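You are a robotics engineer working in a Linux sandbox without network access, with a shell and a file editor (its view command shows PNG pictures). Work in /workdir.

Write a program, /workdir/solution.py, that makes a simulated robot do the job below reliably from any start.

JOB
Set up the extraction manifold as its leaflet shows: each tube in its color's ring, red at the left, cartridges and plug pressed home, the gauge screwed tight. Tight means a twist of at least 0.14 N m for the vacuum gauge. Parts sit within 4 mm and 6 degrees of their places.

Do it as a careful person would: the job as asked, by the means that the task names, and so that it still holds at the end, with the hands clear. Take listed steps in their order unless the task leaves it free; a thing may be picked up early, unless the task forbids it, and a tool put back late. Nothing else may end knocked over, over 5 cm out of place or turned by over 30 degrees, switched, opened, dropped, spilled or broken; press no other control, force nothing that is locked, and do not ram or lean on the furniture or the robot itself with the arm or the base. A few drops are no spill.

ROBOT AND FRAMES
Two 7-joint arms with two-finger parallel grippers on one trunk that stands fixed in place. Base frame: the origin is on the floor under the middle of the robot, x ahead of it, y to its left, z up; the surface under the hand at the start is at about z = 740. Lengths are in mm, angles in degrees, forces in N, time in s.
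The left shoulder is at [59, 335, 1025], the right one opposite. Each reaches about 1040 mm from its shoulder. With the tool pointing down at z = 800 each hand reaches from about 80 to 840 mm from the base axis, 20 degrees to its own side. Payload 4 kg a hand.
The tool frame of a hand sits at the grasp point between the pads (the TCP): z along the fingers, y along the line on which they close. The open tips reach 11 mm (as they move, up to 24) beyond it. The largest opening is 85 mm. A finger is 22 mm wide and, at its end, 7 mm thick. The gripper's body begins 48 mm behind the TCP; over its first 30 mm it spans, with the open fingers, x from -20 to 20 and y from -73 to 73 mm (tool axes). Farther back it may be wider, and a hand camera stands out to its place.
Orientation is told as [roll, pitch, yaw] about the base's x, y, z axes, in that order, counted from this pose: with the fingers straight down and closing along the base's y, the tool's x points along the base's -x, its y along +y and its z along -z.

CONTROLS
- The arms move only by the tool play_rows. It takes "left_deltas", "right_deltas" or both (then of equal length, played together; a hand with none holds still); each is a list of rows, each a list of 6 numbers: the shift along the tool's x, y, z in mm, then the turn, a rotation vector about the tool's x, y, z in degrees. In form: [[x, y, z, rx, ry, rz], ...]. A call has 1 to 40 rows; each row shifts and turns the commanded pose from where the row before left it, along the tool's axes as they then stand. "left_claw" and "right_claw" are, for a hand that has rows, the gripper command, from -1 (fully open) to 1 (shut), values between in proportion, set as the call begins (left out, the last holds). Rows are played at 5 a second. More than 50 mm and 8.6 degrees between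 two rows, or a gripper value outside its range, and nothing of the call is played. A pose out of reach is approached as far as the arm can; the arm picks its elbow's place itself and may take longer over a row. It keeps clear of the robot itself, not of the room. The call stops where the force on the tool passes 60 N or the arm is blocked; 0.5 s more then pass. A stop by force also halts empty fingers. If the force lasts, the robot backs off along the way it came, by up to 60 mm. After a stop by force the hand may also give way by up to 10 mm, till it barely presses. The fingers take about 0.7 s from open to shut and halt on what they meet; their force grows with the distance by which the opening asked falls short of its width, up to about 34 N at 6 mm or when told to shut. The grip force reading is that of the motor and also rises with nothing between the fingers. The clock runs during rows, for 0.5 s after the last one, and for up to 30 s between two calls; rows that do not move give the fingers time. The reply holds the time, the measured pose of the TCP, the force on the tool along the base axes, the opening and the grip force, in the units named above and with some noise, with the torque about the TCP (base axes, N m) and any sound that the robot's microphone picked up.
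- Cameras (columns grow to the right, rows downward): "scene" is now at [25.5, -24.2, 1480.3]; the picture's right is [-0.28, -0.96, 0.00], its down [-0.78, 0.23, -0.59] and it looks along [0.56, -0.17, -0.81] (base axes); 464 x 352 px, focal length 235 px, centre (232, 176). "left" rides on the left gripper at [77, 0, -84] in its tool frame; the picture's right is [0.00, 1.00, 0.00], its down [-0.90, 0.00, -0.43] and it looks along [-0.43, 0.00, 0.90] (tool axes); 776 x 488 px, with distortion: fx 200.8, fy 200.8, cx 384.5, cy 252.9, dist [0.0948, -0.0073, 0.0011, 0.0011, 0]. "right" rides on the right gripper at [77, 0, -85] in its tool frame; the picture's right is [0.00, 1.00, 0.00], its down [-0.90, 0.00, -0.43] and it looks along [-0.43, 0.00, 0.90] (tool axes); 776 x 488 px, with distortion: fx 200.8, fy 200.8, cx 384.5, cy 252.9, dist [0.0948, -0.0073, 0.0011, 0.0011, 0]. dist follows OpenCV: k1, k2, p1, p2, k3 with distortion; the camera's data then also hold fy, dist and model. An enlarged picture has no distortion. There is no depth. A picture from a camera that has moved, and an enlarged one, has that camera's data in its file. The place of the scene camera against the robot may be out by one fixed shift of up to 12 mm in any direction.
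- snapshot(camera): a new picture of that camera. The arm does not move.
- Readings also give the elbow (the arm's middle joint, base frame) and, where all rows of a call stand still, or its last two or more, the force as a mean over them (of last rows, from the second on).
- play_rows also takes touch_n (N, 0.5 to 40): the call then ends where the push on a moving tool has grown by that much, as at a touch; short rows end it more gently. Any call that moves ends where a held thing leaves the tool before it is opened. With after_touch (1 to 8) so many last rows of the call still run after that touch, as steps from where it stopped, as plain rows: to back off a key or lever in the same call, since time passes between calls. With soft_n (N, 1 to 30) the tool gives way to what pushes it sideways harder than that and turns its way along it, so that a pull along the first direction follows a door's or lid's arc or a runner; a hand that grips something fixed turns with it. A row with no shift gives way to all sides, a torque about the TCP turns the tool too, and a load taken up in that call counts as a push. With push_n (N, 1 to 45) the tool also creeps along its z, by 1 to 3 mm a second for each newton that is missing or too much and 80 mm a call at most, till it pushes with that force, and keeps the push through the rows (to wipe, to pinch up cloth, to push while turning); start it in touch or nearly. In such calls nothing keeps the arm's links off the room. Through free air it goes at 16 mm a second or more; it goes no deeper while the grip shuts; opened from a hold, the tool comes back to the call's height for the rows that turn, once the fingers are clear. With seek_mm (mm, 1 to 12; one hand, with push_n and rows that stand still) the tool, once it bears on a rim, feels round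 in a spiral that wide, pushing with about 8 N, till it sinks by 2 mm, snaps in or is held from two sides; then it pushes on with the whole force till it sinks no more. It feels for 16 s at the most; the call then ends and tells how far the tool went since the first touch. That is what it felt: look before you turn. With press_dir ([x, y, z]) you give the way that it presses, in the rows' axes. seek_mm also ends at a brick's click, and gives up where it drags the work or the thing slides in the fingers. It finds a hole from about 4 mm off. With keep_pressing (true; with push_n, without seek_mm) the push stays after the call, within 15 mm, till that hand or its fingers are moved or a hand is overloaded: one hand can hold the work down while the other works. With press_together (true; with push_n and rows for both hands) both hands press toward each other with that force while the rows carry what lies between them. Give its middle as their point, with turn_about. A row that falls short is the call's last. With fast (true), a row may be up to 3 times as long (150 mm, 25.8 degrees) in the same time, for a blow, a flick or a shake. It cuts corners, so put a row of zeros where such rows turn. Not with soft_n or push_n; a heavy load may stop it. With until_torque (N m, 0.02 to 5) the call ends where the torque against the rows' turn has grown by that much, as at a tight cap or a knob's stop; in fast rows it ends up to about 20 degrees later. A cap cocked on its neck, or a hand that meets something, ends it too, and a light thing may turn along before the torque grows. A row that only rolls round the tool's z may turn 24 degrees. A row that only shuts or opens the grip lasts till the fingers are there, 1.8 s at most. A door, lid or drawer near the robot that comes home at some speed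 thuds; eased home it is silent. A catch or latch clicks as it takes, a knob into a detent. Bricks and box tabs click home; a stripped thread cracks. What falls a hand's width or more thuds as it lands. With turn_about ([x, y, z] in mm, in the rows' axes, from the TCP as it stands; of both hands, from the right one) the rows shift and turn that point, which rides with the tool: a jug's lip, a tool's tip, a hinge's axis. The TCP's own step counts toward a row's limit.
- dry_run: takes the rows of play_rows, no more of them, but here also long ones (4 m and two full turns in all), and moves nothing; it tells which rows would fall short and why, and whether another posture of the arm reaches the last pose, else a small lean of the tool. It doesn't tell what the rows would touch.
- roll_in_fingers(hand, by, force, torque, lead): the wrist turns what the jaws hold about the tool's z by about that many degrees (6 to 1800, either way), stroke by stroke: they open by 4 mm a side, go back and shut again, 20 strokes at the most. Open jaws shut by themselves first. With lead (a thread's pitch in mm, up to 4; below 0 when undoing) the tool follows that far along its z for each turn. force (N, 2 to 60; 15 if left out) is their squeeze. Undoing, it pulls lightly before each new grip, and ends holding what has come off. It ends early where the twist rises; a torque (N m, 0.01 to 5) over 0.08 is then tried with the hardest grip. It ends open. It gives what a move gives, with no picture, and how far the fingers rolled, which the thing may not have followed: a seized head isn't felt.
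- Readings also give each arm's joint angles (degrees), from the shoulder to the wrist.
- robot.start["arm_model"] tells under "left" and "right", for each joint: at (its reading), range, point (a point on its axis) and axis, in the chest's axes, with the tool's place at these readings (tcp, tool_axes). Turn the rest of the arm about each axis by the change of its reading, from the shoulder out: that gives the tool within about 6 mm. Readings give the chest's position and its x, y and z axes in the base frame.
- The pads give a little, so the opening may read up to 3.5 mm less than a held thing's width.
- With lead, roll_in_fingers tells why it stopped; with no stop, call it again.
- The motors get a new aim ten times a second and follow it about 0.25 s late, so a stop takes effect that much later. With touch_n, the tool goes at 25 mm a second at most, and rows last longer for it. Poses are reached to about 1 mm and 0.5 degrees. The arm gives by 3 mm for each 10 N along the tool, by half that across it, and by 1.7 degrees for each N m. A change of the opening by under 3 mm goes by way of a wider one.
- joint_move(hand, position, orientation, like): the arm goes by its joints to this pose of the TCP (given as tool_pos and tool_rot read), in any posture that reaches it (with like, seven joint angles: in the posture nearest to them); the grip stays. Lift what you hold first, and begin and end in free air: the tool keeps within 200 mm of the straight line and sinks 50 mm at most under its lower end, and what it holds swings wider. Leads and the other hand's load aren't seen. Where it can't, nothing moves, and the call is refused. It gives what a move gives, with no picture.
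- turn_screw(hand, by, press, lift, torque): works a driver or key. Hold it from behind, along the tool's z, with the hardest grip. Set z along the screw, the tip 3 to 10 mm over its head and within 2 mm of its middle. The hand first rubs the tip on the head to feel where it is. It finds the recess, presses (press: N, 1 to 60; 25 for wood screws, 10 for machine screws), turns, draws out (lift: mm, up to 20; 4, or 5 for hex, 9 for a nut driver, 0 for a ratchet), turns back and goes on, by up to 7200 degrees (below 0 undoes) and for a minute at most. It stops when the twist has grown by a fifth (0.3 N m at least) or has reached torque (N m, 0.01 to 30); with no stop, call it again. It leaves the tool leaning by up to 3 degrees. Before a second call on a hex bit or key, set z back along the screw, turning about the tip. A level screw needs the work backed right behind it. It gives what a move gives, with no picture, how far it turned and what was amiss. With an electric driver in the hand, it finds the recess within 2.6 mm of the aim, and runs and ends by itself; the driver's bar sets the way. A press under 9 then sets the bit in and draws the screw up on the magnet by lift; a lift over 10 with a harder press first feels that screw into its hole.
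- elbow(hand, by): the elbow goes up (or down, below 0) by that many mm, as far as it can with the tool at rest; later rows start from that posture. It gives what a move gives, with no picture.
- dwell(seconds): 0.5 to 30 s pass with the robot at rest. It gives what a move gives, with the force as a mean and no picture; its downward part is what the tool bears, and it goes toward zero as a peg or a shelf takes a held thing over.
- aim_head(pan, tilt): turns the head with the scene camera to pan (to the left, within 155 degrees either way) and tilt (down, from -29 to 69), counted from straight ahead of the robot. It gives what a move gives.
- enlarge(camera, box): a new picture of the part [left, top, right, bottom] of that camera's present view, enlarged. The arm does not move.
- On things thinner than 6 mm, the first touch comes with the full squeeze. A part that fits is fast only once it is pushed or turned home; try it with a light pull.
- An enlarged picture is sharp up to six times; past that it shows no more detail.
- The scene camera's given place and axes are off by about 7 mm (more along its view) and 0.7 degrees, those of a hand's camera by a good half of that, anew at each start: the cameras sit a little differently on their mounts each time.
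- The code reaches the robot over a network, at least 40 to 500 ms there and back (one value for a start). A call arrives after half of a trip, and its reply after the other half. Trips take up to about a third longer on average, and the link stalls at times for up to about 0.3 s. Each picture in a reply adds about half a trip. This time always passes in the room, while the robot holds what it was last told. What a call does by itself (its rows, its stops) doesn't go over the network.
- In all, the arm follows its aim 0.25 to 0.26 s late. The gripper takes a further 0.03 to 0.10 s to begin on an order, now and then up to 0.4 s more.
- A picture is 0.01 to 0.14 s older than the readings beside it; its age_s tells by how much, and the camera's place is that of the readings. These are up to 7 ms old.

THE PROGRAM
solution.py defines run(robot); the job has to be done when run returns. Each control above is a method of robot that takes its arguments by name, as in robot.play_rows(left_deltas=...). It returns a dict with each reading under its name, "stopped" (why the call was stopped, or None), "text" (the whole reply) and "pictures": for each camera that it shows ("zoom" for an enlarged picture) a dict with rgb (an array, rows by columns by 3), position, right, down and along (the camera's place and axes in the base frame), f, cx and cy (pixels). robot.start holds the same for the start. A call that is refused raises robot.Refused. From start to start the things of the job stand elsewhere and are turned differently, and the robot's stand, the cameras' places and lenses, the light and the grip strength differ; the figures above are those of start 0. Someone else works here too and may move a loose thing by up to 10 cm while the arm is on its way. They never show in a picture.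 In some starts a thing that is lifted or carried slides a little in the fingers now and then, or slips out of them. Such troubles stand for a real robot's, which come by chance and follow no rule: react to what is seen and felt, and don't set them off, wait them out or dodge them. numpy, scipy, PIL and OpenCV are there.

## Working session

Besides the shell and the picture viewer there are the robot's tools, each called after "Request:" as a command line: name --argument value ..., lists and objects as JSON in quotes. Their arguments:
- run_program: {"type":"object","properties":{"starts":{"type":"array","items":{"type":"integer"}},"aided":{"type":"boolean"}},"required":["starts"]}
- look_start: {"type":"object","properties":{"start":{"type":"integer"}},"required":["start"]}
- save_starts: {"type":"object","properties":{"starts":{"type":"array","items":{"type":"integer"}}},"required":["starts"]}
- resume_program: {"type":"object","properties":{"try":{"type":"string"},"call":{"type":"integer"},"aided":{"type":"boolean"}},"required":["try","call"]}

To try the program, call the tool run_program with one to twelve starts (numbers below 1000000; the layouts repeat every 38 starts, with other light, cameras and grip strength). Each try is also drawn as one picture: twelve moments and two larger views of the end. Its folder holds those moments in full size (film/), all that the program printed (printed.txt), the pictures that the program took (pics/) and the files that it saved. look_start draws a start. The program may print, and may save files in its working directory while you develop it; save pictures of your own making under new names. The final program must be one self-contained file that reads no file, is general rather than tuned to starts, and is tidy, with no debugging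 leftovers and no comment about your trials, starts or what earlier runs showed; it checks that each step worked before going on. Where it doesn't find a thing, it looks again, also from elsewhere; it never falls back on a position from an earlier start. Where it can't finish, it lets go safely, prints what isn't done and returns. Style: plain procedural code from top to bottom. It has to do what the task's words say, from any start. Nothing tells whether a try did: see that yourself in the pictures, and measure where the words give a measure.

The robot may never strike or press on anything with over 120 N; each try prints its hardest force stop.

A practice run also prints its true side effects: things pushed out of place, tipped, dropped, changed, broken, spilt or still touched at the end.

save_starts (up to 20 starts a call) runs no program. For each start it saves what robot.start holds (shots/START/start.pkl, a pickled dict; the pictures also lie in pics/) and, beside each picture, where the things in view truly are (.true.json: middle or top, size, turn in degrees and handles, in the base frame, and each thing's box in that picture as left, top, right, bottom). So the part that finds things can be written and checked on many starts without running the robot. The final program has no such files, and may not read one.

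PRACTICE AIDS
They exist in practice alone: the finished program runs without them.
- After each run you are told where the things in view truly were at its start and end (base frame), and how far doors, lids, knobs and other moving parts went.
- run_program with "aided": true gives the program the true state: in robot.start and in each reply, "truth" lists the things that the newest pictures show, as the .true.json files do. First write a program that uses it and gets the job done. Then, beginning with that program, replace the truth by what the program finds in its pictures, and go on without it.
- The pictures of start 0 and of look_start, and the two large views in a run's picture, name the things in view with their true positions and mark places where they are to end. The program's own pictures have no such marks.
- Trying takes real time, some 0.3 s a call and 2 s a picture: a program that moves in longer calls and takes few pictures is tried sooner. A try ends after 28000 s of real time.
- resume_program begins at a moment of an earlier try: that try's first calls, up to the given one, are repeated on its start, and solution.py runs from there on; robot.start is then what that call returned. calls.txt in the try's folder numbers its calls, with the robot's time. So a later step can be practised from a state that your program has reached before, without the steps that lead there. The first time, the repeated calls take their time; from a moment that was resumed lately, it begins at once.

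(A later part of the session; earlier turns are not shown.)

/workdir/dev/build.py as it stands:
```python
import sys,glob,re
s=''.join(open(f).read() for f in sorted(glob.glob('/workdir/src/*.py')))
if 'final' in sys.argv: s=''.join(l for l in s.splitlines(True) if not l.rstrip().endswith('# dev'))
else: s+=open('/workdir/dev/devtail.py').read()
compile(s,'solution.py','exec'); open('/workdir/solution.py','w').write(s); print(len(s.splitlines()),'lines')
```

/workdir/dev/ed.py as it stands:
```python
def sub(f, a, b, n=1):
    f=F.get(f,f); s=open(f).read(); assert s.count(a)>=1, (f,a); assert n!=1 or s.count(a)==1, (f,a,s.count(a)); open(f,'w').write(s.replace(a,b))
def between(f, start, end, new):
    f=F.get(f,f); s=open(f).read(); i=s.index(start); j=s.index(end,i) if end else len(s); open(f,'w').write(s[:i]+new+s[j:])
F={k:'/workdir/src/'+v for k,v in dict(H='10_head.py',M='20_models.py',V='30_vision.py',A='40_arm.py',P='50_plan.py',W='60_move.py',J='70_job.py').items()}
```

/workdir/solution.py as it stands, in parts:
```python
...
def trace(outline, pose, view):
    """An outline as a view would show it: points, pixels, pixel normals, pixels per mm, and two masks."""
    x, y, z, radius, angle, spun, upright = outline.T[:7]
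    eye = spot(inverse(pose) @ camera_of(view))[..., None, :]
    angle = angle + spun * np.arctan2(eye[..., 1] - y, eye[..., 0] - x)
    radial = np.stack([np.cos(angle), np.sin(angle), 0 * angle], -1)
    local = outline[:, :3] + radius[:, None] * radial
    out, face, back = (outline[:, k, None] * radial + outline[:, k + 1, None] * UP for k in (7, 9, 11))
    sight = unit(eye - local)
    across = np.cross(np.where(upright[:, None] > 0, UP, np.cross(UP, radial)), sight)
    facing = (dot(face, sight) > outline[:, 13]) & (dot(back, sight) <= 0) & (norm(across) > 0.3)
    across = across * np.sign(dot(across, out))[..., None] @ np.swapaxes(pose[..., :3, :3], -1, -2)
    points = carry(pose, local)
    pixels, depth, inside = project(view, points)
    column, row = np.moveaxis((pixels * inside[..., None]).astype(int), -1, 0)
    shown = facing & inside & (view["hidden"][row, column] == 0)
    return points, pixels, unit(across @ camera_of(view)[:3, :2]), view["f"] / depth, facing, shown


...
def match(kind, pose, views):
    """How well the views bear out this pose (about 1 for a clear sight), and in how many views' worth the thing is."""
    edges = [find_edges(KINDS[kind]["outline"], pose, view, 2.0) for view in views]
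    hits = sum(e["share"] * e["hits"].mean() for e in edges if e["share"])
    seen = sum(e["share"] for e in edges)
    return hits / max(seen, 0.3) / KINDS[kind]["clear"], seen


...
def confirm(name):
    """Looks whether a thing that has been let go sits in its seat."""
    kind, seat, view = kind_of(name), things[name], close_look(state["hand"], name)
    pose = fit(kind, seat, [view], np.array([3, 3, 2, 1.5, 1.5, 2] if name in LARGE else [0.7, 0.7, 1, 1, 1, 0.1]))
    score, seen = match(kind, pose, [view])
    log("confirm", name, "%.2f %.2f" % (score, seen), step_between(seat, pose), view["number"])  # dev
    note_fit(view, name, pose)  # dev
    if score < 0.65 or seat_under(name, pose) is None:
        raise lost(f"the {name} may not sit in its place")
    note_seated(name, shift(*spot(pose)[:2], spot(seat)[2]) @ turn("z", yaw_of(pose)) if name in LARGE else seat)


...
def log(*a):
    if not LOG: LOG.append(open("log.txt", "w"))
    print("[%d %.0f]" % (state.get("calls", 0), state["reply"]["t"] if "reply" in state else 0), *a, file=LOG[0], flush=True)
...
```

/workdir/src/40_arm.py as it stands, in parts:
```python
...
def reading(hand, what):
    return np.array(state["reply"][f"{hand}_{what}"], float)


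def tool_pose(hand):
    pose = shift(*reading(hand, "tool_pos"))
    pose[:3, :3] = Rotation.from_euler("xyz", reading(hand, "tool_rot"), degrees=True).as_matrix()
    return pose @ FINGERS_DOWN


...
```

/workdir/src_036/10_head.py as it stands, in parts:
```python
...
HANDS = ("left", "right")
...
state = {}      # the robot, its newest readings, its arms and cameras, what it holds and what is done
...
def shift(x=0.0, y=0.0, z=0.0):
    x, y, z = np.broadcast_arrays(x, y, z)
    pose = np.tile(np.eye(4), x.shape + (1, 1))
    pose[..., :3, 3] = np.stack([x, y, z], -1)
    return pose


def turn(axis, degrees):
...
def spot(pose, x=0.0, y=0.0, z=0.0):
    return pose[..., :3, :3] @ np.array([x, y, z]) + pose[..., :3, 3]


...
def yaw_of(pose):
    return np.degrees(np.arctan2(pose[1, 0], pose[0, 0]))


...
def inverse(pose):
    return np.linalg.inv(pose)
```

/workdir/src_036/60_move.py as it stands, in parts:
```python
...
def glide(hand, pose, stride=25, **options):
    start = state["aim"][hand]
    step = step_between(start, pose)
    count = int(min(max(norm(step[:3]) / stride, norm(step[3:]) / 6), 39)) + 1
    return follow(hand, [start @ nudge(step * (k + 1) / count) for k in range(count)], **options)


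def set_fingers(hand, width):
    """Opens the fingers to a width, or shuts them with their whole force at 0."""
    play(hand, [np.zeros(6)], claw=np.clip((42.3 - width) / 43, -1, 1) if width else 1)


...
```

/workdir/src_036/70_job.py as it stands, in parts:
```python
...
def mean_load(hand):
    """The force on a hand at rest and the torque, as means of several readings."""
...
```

```bash
cd /workdir; for d in runs/036_* runs/032_* runs/028_*; do echo -n "${d#runs/} "; grep -E "twist|STROKES" $d/log.txt | awk '{ if ($3=="twist") printf "%s:%s ", $4, substr($5,1,5); else printf "[%s %s t%s] ", $6,$7,$9 }'; echo; done; grep -il crack runs/*/log.txt runs/*/printed.txt; ls runs/036_start152; tail -5 runs/036_start152/printed.txt
```

```text
036_start152 [right 60 t8] 1066:0.111 1069:0.120 1072:0.160 1075:0.118 1078:0.163 1081:0.409 
036_start158 [right 60 t8] 1075:0.194 
036_start162 [left 60 t8] 1067:0.126 1070:0.128 1073:0.193 
036_start167 [right 60 t8] 1071:0.107 1074:0.102 1077:0.120 1080:0.229 
036_start169 [right 60 t8] 1091:0.185 1094:0.180 1097:0.229 
036_start171 [left 60 t0] 1066:0.153 1069:0.147 1072:0.208 
036_start173 [right 60 t8] 1068:0.176 1071:0.193 
036_start178 [right 60 t8] 1067:0.094 1070:0.083 1073:0.142 1076:0.170 1079:0.220 
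036_start179 [left 60 t8] 1068:0.090 1071:0.080 1074:0.140 1077:0.113 1080:0.135 1083:0.421 
036_start181 [left 60 t8] 1068:0.124 1071:0.161 1074:0.195 
036_start185 [left 60 t8] 1068:0.077 1071:0.066 1074:0.080 1077:0.214 
036_start186 [right 60 t8] 1068:0.168 1071:0.213 
032_start114 [right 60 t8] 1069:0.143 1072:0.212 
032_start115 [right 60 t8] 1070:0.184 1073:0.187 1076:0.197 
032_start118 [right 60 t8] 1069:0.169 1072:0.176 1075:0.226 
032_start119 [left 60 t8] 1069:0.164 1072:0.164 1075:0.214 
032_start120 [right 60 t8] 1066:0.159 1069:0.173 1072:0.198 
032_start122 [left 60 t8] 1068:0.152 1071:0.151 1074:0.189 1077:0.202 
032_start123 [right 60 t8] 1067:0.108 1070:0.123 1073:0.215 
032_start125 [right 60 t8] 1070:0.165 1073:0.168 1076:0.217 
032_start128 [right 60 t8] 1067:0.145 1070:0.083 1073:0.163 1076:0.169 1079:0.154 1082:0.223 
032_start129 [right 60 t8] 1070:0.147 1073:0.122 1076:0.147 1079:0.174 1082:0.306 
032_start142 [right 60 t8] 1068:0.164 1071:0.164 1074:0.184 1077:0.188 1080:0.221 
032_start151 [left 60 t8] 1067:0.161 1070:0.172 1073:0.137 1076:0.148 1079:0.123 1082:0.256 
028_start63 [right 60 t8] 1070:0.160 1073:0.176 1076:0.193 
028_start65 [left 60 t8] 1069:0.159 1072:0.168 1075:0.186 1078:0.209 
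028_start66 
028_start69 [left 60 t8] 1067:0.152 1070:0.192 
028_start70 [right 60 t8] 1069:0.149 1072:0.202 
028_start71 [left 60 t8] 1068:0.144 1071:0.191 
028_start72 [right 60 t8] 1070:0.168 1073:0.196 
028_start73 [right 60 t8] 1066:0.172 1069:0.206 
028_start74 [right 60 t8] 1067:0.064 1070:0.101 1073:0.147 1076:0.133 1079:0.160 1082:0.502 
028_start75 
028_start76 [right 60 t8] 1069:0.167 1072:0.177 1075:0.177 1078:0.166 1081:0.226 
028_start95 [left 60 t0] 1071:0.153 1074:0.173 1077:0.183 1080:0.193 
calls.txt
dumps.pkl
film
film.png
log.txt
pics
printed.txt
solution.py
The manifold is set up; the gauge is tight at 0.41 N m.
```

```bash
cd /workdir; sed -n 420,436p runs/036_start152/calls.txt | cut -c1-200; cat dev/mk.py; grep -E "confirm gauge|track gauge|at gauge" runs/036_start152/log.txt | cut -c1-200
cat > dev/x_twist.py <<'EOF'
def run(robot):
    hand = "right"
    state.update(robot=robot, reply=robot.start, held=None, hand=hand, placed={}, fixed=set(), stale=False, heard="", calls=0)
    state["aim"] = {h: tool_pose(h) for h in HANDS}
    axis = shift(538.3, -248.2, 786)
    tool = inverse(axis) @ tool_pose(hand)
    def stroke(d): return axis @ turn("z", -d) @ tool
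    def meas(tag):
        f, t = mean_load(hand)
        tw = t[2] + np.cross((spot(tool_pose(hand)) - spot(axis)) / 1000, f)[2]
        g = [x for x in (robot.snapshot(camera=hand).get("truth") or []) if "gauge" in x["name"]]
        print(tag, "wrist %.2f" % -yaw_of(tool_pose(hand) @ inverse(tool)), "twist %.3f" % tw, f.round(1), "grip", reading(hand, "grasp_force"), [(x.get("turn"), x.get("yaw"), x.get("centre")) for x in g], state["heard"])
        if tag == "begin": print(g)
        axis[:3, 3] += f * (0.08, 0.08, 0.15)
        return tw
    meas("begin")
    for k in range(1, 17):
        glide(hand, stroke(1.5 * k))
        if meas("a%.1f" % (1.5 * k)) > 0.45: break
    for rep in range(2):
        set_fingers(hand, 48); glide(hand, stroke(-40)); meas("open"); set_fingers(hand, 0); meas("regrip")
        for k in range(1, 9):
            glide(hand, stroke(-40 + 1.0 * k))
            if meas("b%.1f" % k) > 0.7 + 0.4 * rep: break
    set_fingers(hand, 48)
EOF
python dev/mk.py dev/x_twist.py
```

```text
420 971.5 s play_rows
421 972.5 s play_rows
422 975.2 s play_rows
423 976.8 s play_rows
424 979.5 s play_rows
425 980.6 s play_rows
426 983.4 s play_rows
427 985.0 s play_rows
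428 987.4 s play_rows
429 988.3 s play_rows
430 989.5 s dwell
431 990.6 s dwell
432 991.8 s dwell
433 992.9 s dwell
434 994.1 s dwell
435 995.3 s dwell
436 996.1 s play_rows
import sys,glob
s=''.join(open(f).read() for f in sorted(glob.glob('/workdir/src/*.py')))+open('/workdir/dev/devtail.py').read()+'\n'+open(sys.argv[1]).read()
compile(s,'solution.py','exec'); open('/workdir/solution.py','w').write(s)
[332 788] track gauge [[1.29, 1.0]] [-0.4 -1.3 -0. ] 332
[334 793] at gauge [ 0.4  0.   0.1  0.   0.1 -0.2] [-0.1  0.5  0.6] opening 52.0
[350 830] confirm gauge 1.15 1.00 [-0.2  0.6 -1.  -0.1  0.2 -0. ] 350
[356 840] track gauge [[1.11, 1.0]] [-0.3 -0.7 -0. ] 356
[358 846] at gauge [ 1.2  0.4  0.1 -0.1  0.1 -0.1] [ 0.4 -0.2 -0.2] opening 48
```

Request:
resume_program --try "036_start152" --call 428 --aided true

```text
start 152: the program ran to its end; ended at 1250 s after 258 calls; force stops 0; side effects: none; picture: runs/037_start152/film.png
truly, at the start (base frame, mm): glass manifold tank middle [553.0, -139.0, 788.0], turned -84.0 degrees; tube rack middle [501.0, -419.0, 780.0], turned -116.0 degrees; manifold lid middle [685.0, -145.0, 767.0], turned -85.0 degrees; red collection tube middle [613.0, 111.0, 782.0], turned -95.0 degrees; yellow collection tube middle [525.0, 119.0, 782.0], turned -95.0 degrees; green collection tube middle [656.0, 107.0, 782.0], turned -95.0 degrees; blue collection tube middle [569.0, 115.0, 782.0], turned -95.0 degrees; extraction cartridge middle [379.0, -71.0, 749.0], turned -80.0 degrees; extraction cartridge middle [567.0, 68.0, 782.0], turned -95.0 degrees; extraction cartridge middle [611.0, 65.0, 782.0], turned -95.0 degrees; extraction cartridge middle [701.0, -8.0, 749.0], turned 110.0 degrees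; vacuum gauge middle [706.0, 102.0, 770.0], turned -95.0 degrees; vent plug middle [726.0, -31.0, 748.0], turned -168.0 degrees; parts holder middle [614.0, 86.0, 756.0], turned -95.0 degrees
truly, at the end (base frame, mm): glass manifold tank middle [553.0, -139.0, 788.0], turned -84.0 degrees; tube rack middle [549.0, -112.0, 794.0], turned -83.0 degrees; manifold lid middle [550.0, -113.0, 844.0], turned -84.0 degrees; red collection tube middle [542.0, -56.0, 795.0], turned -74.0 degrees; yellow collection tube middle [548.0, -94.0, 795.0], turned -134.0 degrees; green collection tube middle [552.0, -131.0, 795.0], turned -133.0 degrees; blue collection tube middle [556.0, -168.0, 795.0], turned -89.0 degrees; extraction cartridge middle [544.0, -56.0, 899.0], turned -13.0 degrees; extraction cartridge middle [556.0, -170.0, 899.0], turned -133.0 degrees; extraction cartridge middle [548.0, -94.0, 899.0], turned -142.0 degrees; extraction cartridge middle [552.0, -132.0, 899.0], turned 83.0 degrees; vacuum gauge middle [539.0, -248.0, 800.0], turned -29.0 degrees; vent plug middle [590.0, -243.0, 796.0], turned -106.0 degrees; manifold leaflet middle [856.0, -156.0, 873.0], turned -88.0 degrees; blue t-shirt middle [468.0, 607.0, 784.0], its own corners (two of the hem, then the upper outer ends) [[562.0, 616.0, 744.0], [458.0, 588.0, 742.0], [549.0, 736.0, 752.0], [537.0, 547.0, 741.0]], the middle of its top edge [357.0, 640.0, 744.0], 12% lying open; parts holder middle [614.0, 86.0, 756.0], turned -95.0 degrees
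0.3 -0.1 -0.2] grip 26.5 [(None, -23.0, [539.0, -248.0, 800.0])] 
a10.5 wrist 9.89 twist 0.244 [0.3 0.1 0.2] grip 26.7 [(None, -24.0, [539.0, -248.0, 800.0])] 
a12.0 wrist 11.39 twist 0.228 [-0.2  0.4 -0.1] grip 26.8 [(None, -26.0, [539.0, -248.0, 800.0])] 
a13.5 wrist 12.69 twist 0.237 [ 0.1 -0.2  0.1] grip 26.6 [(None, -27.0, [539.0, -248.0, 800.0])] 
a15.0 wrist 14.19 twist 0.227 [ 0.2 -0.4  0.1] grip 27.2 [(None, -28.0, [539.0, -248.0, 800.0])] 
a16.5 wrist 15.21 twist 0.571 [ 0.2 -0.  -0.1] grip 26.2 [(None, -29.0, [539.0, -248.0, 800.0])] 
open wrist -40.40 twist 0.010 [0.2 0.  0. ] grip 0.0 [(None, -29.0, [539.0, -248.0, 800.0])] 
regrip wrist -40.40 twist 0.000 [ 0.2 -0.1  0. ] grip 26.8 [(None, -29.0, [539.0, -248.0, 800.0])] 
b1.0 wrist -40.11 twist 0.451 [0.4 0.1 0.2] grip 26.9 [(None, -29.0, [539.0, -248.0, 800.0])] 
b2.0 wrist -39.19 twist 0.537 [1.1 2.5 0.7] grip 26.4 [(None, -29.0, [539.0, -248.0, 800.0])] 
b3.0 wrist -37.99 twist 0.509 [ 0.4 -0.3 -0.1] grip 26.8 [(None, -29.0, [539.0, -248.0, 800.0])] 
b4.0 wrist -37.10 twist 0.495 [ 0.6 -0.1  0.1] grip 27.2 [(None, -29.0, [539.0, -248.0, 800.0])] 
b5.0 wrist -35.90 twist 0.434 [ 2.1  1.4 -2.7] grip 26.9 [(None, -29.0, [539.0, -248.0, 800.0])] 
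b6.0 wrist -35.00 twist 0.410 [-2.7  0.6 -0.1] grip 26.8 [(None, -29.0, [539.0, -248.0, 800.0])] 
b7.0 wrist -34.09 twist 0.378 [-2.9  0.6  0. ] grip 27.2 [(None, -29.0, [539.0, -248.0, 800.0])] 
b8.0 wrist -32.90 twist 0.389 [ 0.7 -0.9  0.1] grip 26.7 [(None, -29.0, [539.0, -248.0, 800.0])] 
open wrist -40.10 twist -0.000 [ 0.3 -0.3  0.2] grip 0.1 [(None, -29.0, [539.0, -248.0, 800.0])] 
regrip wrist -40.21 twist 0.029 [0.  0.5 0.1] grip 26.9 [(None, -29.0, [539.0, -248.0, 800.0])] 
b1.0 wrist -39.91 twist 0.448 [ 0.5  0.  -0.2] grip 25.8 [(None, -29.0, [539.0, -248.0, 800.0])] 
b2.0 wrist -39.11 twist 0.477 [0.8 0.3 0.1] grip 26.5 [(None, -29.0, [539.0, -248.0, 800.0])] 
b3.0 wrist -38.21 twist 0.560 [ 0.   0.3 -0.1] grip 26.6 [(None, -29.0, [539.0, -248.0, 800.0])] 
b4.0 wrist -36.91 twist 0.474 [-0.  -0.5  0.1] grip 27.0 [(None, -29.0, [539.0, -248.0, 800.0])] 
b5.0 wrist -36.04 twist 0.414 [-0.1  0.6  0.4] grip 27.1 [(None, -29.0, [539.0, -248.0, 800.0])] 
b6.0 wrist -34.80 twist 0.276 [ 0.3 -0.1  0.5] grip 26.5 [(None, -29.0, [539.0, -248.0, 800.0])] 
b7.0 wrist -33.89 twist 0.374 [-2.5 -0.1  0.2] grip 26.5 [(None, -29.0, [539.0, -248.0, 800.0])] 
b8.0 wrist -32.74 twist 0.348 [-2.9 -0.   1. ] grip 27.2 [(None, -29.0, [539.0, -248.0, 800.0])]
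```

```bash
cd /workdir; head -12 runs/037_start152/printed.txt | cut -c1-260; for s in 158 162 181; do echo == $s; n=$(grep -n "SETBACK the fingers did not" runs/036_start$s/log.txt | head -1 | cut -d: -f1); sed -n "$((n-6)),$((n))p" runs/036_start$s/log.txt | cut -c1-200; done
```

```text
begin wrist -0.11 twist -0.148 [ 0.1 -0.1 -0.1] grip 27.3 [(None, -14.0, [539.0, -248.0, 800.0])] 
[{'name': 'vacuum gauge', 'centre': [539.0, -248.0, 800.0], 'size': [40.0, 40.0, 36.0], 'yaw': -14.0, 'tilt': 0, 'foot_top_z': [782.0, 818.0]}]
a1.5 wrist 0.89 twist 0.162 [ 0.  -0.1 -0.5] grip 26.3 [(None, -15.0, [539.0, -248.0, 800.0])] 
a3.0 wrist 2.49 twist 0.175 [-0.1 -0.2 -0.1] grip 26.9 [(None, -17.0, [539.0, -248.0, 800.0])] 
a4.5 wrist 3.79 twist 0.176 [-0.2 -0.   0.2] grip 26.6 [(None, -18.0, [539.0, -248.0, 800.0])] 
a6.0 wrist 5.29 twist 0.220 [-0.7 -0.3  2.4] grip 26.9 [(None, -20.0, [539.0, -248.0, 800.0])] 
a7.5 wrist 6.89 twist 0.198 [-0.2 -0.2 -0.2] grip 26.3 [(None, -21.0, [539.0, -248.0, 800.0])] 
a9.0 wrist 8.39 twist 0.202 [ 0.3 -0.1 -0.2] grip 26.5 [(None, -23.0, [539.0, -248.0, 800.0])] 
a10.5 wrist 9.89 twist 0.244 [0.3 0.1 0.2] grip 26.7 [(None, -24.0, [539.0, -248.0, 800.0])] 
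a12.0 wrist 11.39 twist 0.228 [-0.2  0.4 -0.1] grip 26.8 [(None, -26.0, [539.0, -248.0, 800.0])] 
a13.5 wrist 12.69 twist 0.237 [ 0.1 -0.2  0.1] grip 26.6 [(None, -27.0, [539.0, -248.0, 800.0])] 
a15.0 wrist 14.19 twist 0.227 [ 0.2 -0.4  0.1] grip 27.2 [(None, -28.0, [539.0, -248.0, 800.0])] 
== 158
[180 443] PICK cartridge 3 right cost 3.3 w 15.6 tilt 28 part [753.9  18.9 747.5] pitch -60
[180 443] route 0
[181 450] route 4
[187 461] track cartridge 3 [[1.62, 1.0]] [-0.7 -0.2 -0. ] 187
[189 467] at cartridge 3 [ 0.4  0.3 -0.5 -0.3  0.   0.2] [-0.7 -1.2  0.5] opening 27.6
[190 468] grip 0.0 30.0 [-0.2  0.3 -0.4]
[193 473] SETBACK the fingers did not get hold of the cartridge 3
== 162
[18 44] PICK rack right cost 2.9 w 24.0 tilt 0 part [ 723.6 -388.   740. ] pitch -0
[18 44] route 0
[19 67] route 0
[23 77] track rack [[0.94, 0.97]] [ 0.8 -0.6  0. ] 23
[25 82] at rack [ 0.2  0.   0.4  0.  -0.2  0.1] [-0.4 -0.6  1. ] opening 36.0
[26 83] grip 0.0 18.5 [-1.1  0.2 -0.5]
[29 88] SETBACK the fingers did not get hold of the rack
== 181
[234 540] PICK cartridge 3 left cost 4.7 w 15.6 tilt 27 part [574.2 -61.8 747.3] pitch -60
[234 540] route 2
[236 546] route 0
[240 553] track cartridge 3 [[1.65, 1.0]] [-0.  -1.3  0. ] 240
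[242 558] at cartridge 3 [ 0.8  0.9  0.1  0.   0.2 -0.2] [ 0.2  0.1 -0.6] opening 27.6
[243 560] grip 0.0 30.5 [0.1 0.3 0.6]
[246 564] SETBACK the fingers did not get hold of the cartridge 3
```

```bash
cd /workdir; python dev/build.py final; cat > dev/lint.py <<'EOF'
import ast,re,builtins
s=open('/workdir/solution.py').read(); t=ast.parse(s)
print('long',[i+1 for i,l in enumerate(s.splitlines()) if len(l)>120],'blank',len(re.findall(r'\n\n\n\n',s)),'dev',len(re.findall(r'# dev|\blog\((?!light)|dump|truth|open\(',s)))
top={n.name for n in t.body if isinstance(n,(ast.FunctionDef,ast.ClassDef))}|{x.id for n in t.body if isinstance(n,(ast.Assign,ast.AugAssign)) for x in ast.walk(n) if isinstance(x,ast.Name) and isinstance(x.ctx,ast.Store)}|{(a.asname or a.name) for n in t.body if isinstance(n,(ast.Import,ast.ImportFrom)) for a in n.names}
used={x.id for x in ast.walk(t) if isinstance(x,ast.Name) and isinstance(x.ctx,ast.Load)}
print('unused top',top-used)
for f in t.body:
    if isinstance(f,ast.FunctionDef):
        st={x.id for x in ast.walk(f) if isinstance(x,ast.Name) and isinstance(x.ctx,ast.Store)}|{x.arg for x in ast.walk(f) if isinstance(x,ast.arg)}|{x.name for x in ast.walk(f) if isinstance(x,(ast.FunctionDef,ast.ExceptHandler)) and x.name}
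        ld={x.id for x in ast.walk(f) if isinstance(x,ast.Name) and isinstance(x.ctx,ast.Load)}
        if st-ld-{'_',f.name}: print('unused',f.name,st-ld-{'_',f.name})
        if ld-st-top-set(dir(builtins)): print('UNDEFINED',f.name,ld-st-top-set(dir(builtins)))
EOF
python dev/lint.py; grep -n "#" solution.py | grep -v "# -----" | cut -c1-170; md5sum solution.py
```

```text
1906 lines
long [] blank 0 dev 0
unused top {'run'}
unused trace {'z'}
unused confirm {'seen'}
21:state = {}      # the robot, its newest readings, its arms and cameras, what it holds and what is done
22:things = {}     # name -> pose
109:ROW = (-57.0, -19.0, 19.0, 57.0)        # rings of the rack and ports of the lid, along their length
218:# outline, marks: what a thing looks like, and the patches by which it is first noticed
219:# in hand:        more of its outline, for when it is held up against any background
220:# clear:          the share of the outline that a clear picture bears out
221:# length, holds:  round parts only; their origin is the lower end, and they may be held at (bottom, top, radius)
222:# faces:          or by two end faces: (bottom, top, how far the fingertips reach past the axis)
223:# base, seats:    the thing it goes into, and where
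224:# mouth, slack:   how far above its seat it enters, and how far above it a stop still counts as home
225:# rise:           from what height above its seat it is clear of its neighbours
286:# rolls, rim: by how much a fallen thing may have rolled about its length, and its long upper edge (y, z) then
395:FLAT = np.array([50, 50, 0.05, 0.02, 0.02, 20])     # the freedom of a thing that stays at its height and tilt
969:GAP = 4.0       # how much wider than a thing the fingers open at the least
970:BACK = 65.0     # how far behind a grip the hand stops to look
971:FINGER = np.array(      # balls: x, out from the pad's face, back from the tip, radius
976:PALM = np.array(        # balls: x, y, z, radius
1013:    deep = -0.07 if kind == "gauge" else 0.02       # the heavy gauge is safer well inside the fingers
1030:    if kind == "rack":      # by one post, with the camera over the rings
1034:    if kind == "lid":       # by the middle of the port bar
1038:    if kind == "fallen rack":   # by the faces of one post, from halfway between its top and its upper side
1042:    if kind == "fallen lid":    # by the upper edge of its plate
1152:    if kind == "fallen lid":    # still held by its edge, it leans so little that it sinks upright
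1254:    out_of_sight = np.abs(dip - dip.clip(-0.5, 0.15))       # beyond the picture's top, or behind the hand
1284:OUTLOOKS = {    # for each hand: where its camera stands, what it looks at, and how it is turned
1471:TIGHT = 0.19    # N m: the twist that the gauge needs, and a margin for the noise of the reading
1472:NEW_LOOK = 0.4  # how much a new look counts against all earlier ones, for a thing that has stayed in its place
1473:PATIENCE = 14   # tries in a row that bring no part to its seat
ce5d38c11e65974cc9aa06c6ea4cc6bb  solution.py
```

```bash
cd /workdir; cat > /tmp/e.py <<'EOF'
exec(open('/workdir/dev/ed.py').read())
sub('V','x, y, z, radius, angle, spun, upright = outline.T[:7]','x, y, _, radius, angle, spun, upright = outline.T[:7]')
sub('J','''    score, seen = match(kind, pose, [view])
    log("confirm", name, "%.2f %.2f" % (score, seen), step''','''    score = match(kind, pose, [view])[0]
    log("confirm", name, "%.2f %.2f" % match(kind, pose, [view]), step''')
EOF
python /tmp/e.py; python dev/build.py final; python dev/lint.py; cp solution.py final_038.py; md5sum solution.py
```

```text
1906 lines
long [] blank 0 dev 0
unused top {'run'}
26e24e2a42efadd8e1d20d7295bfd8e6  solution.py
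```

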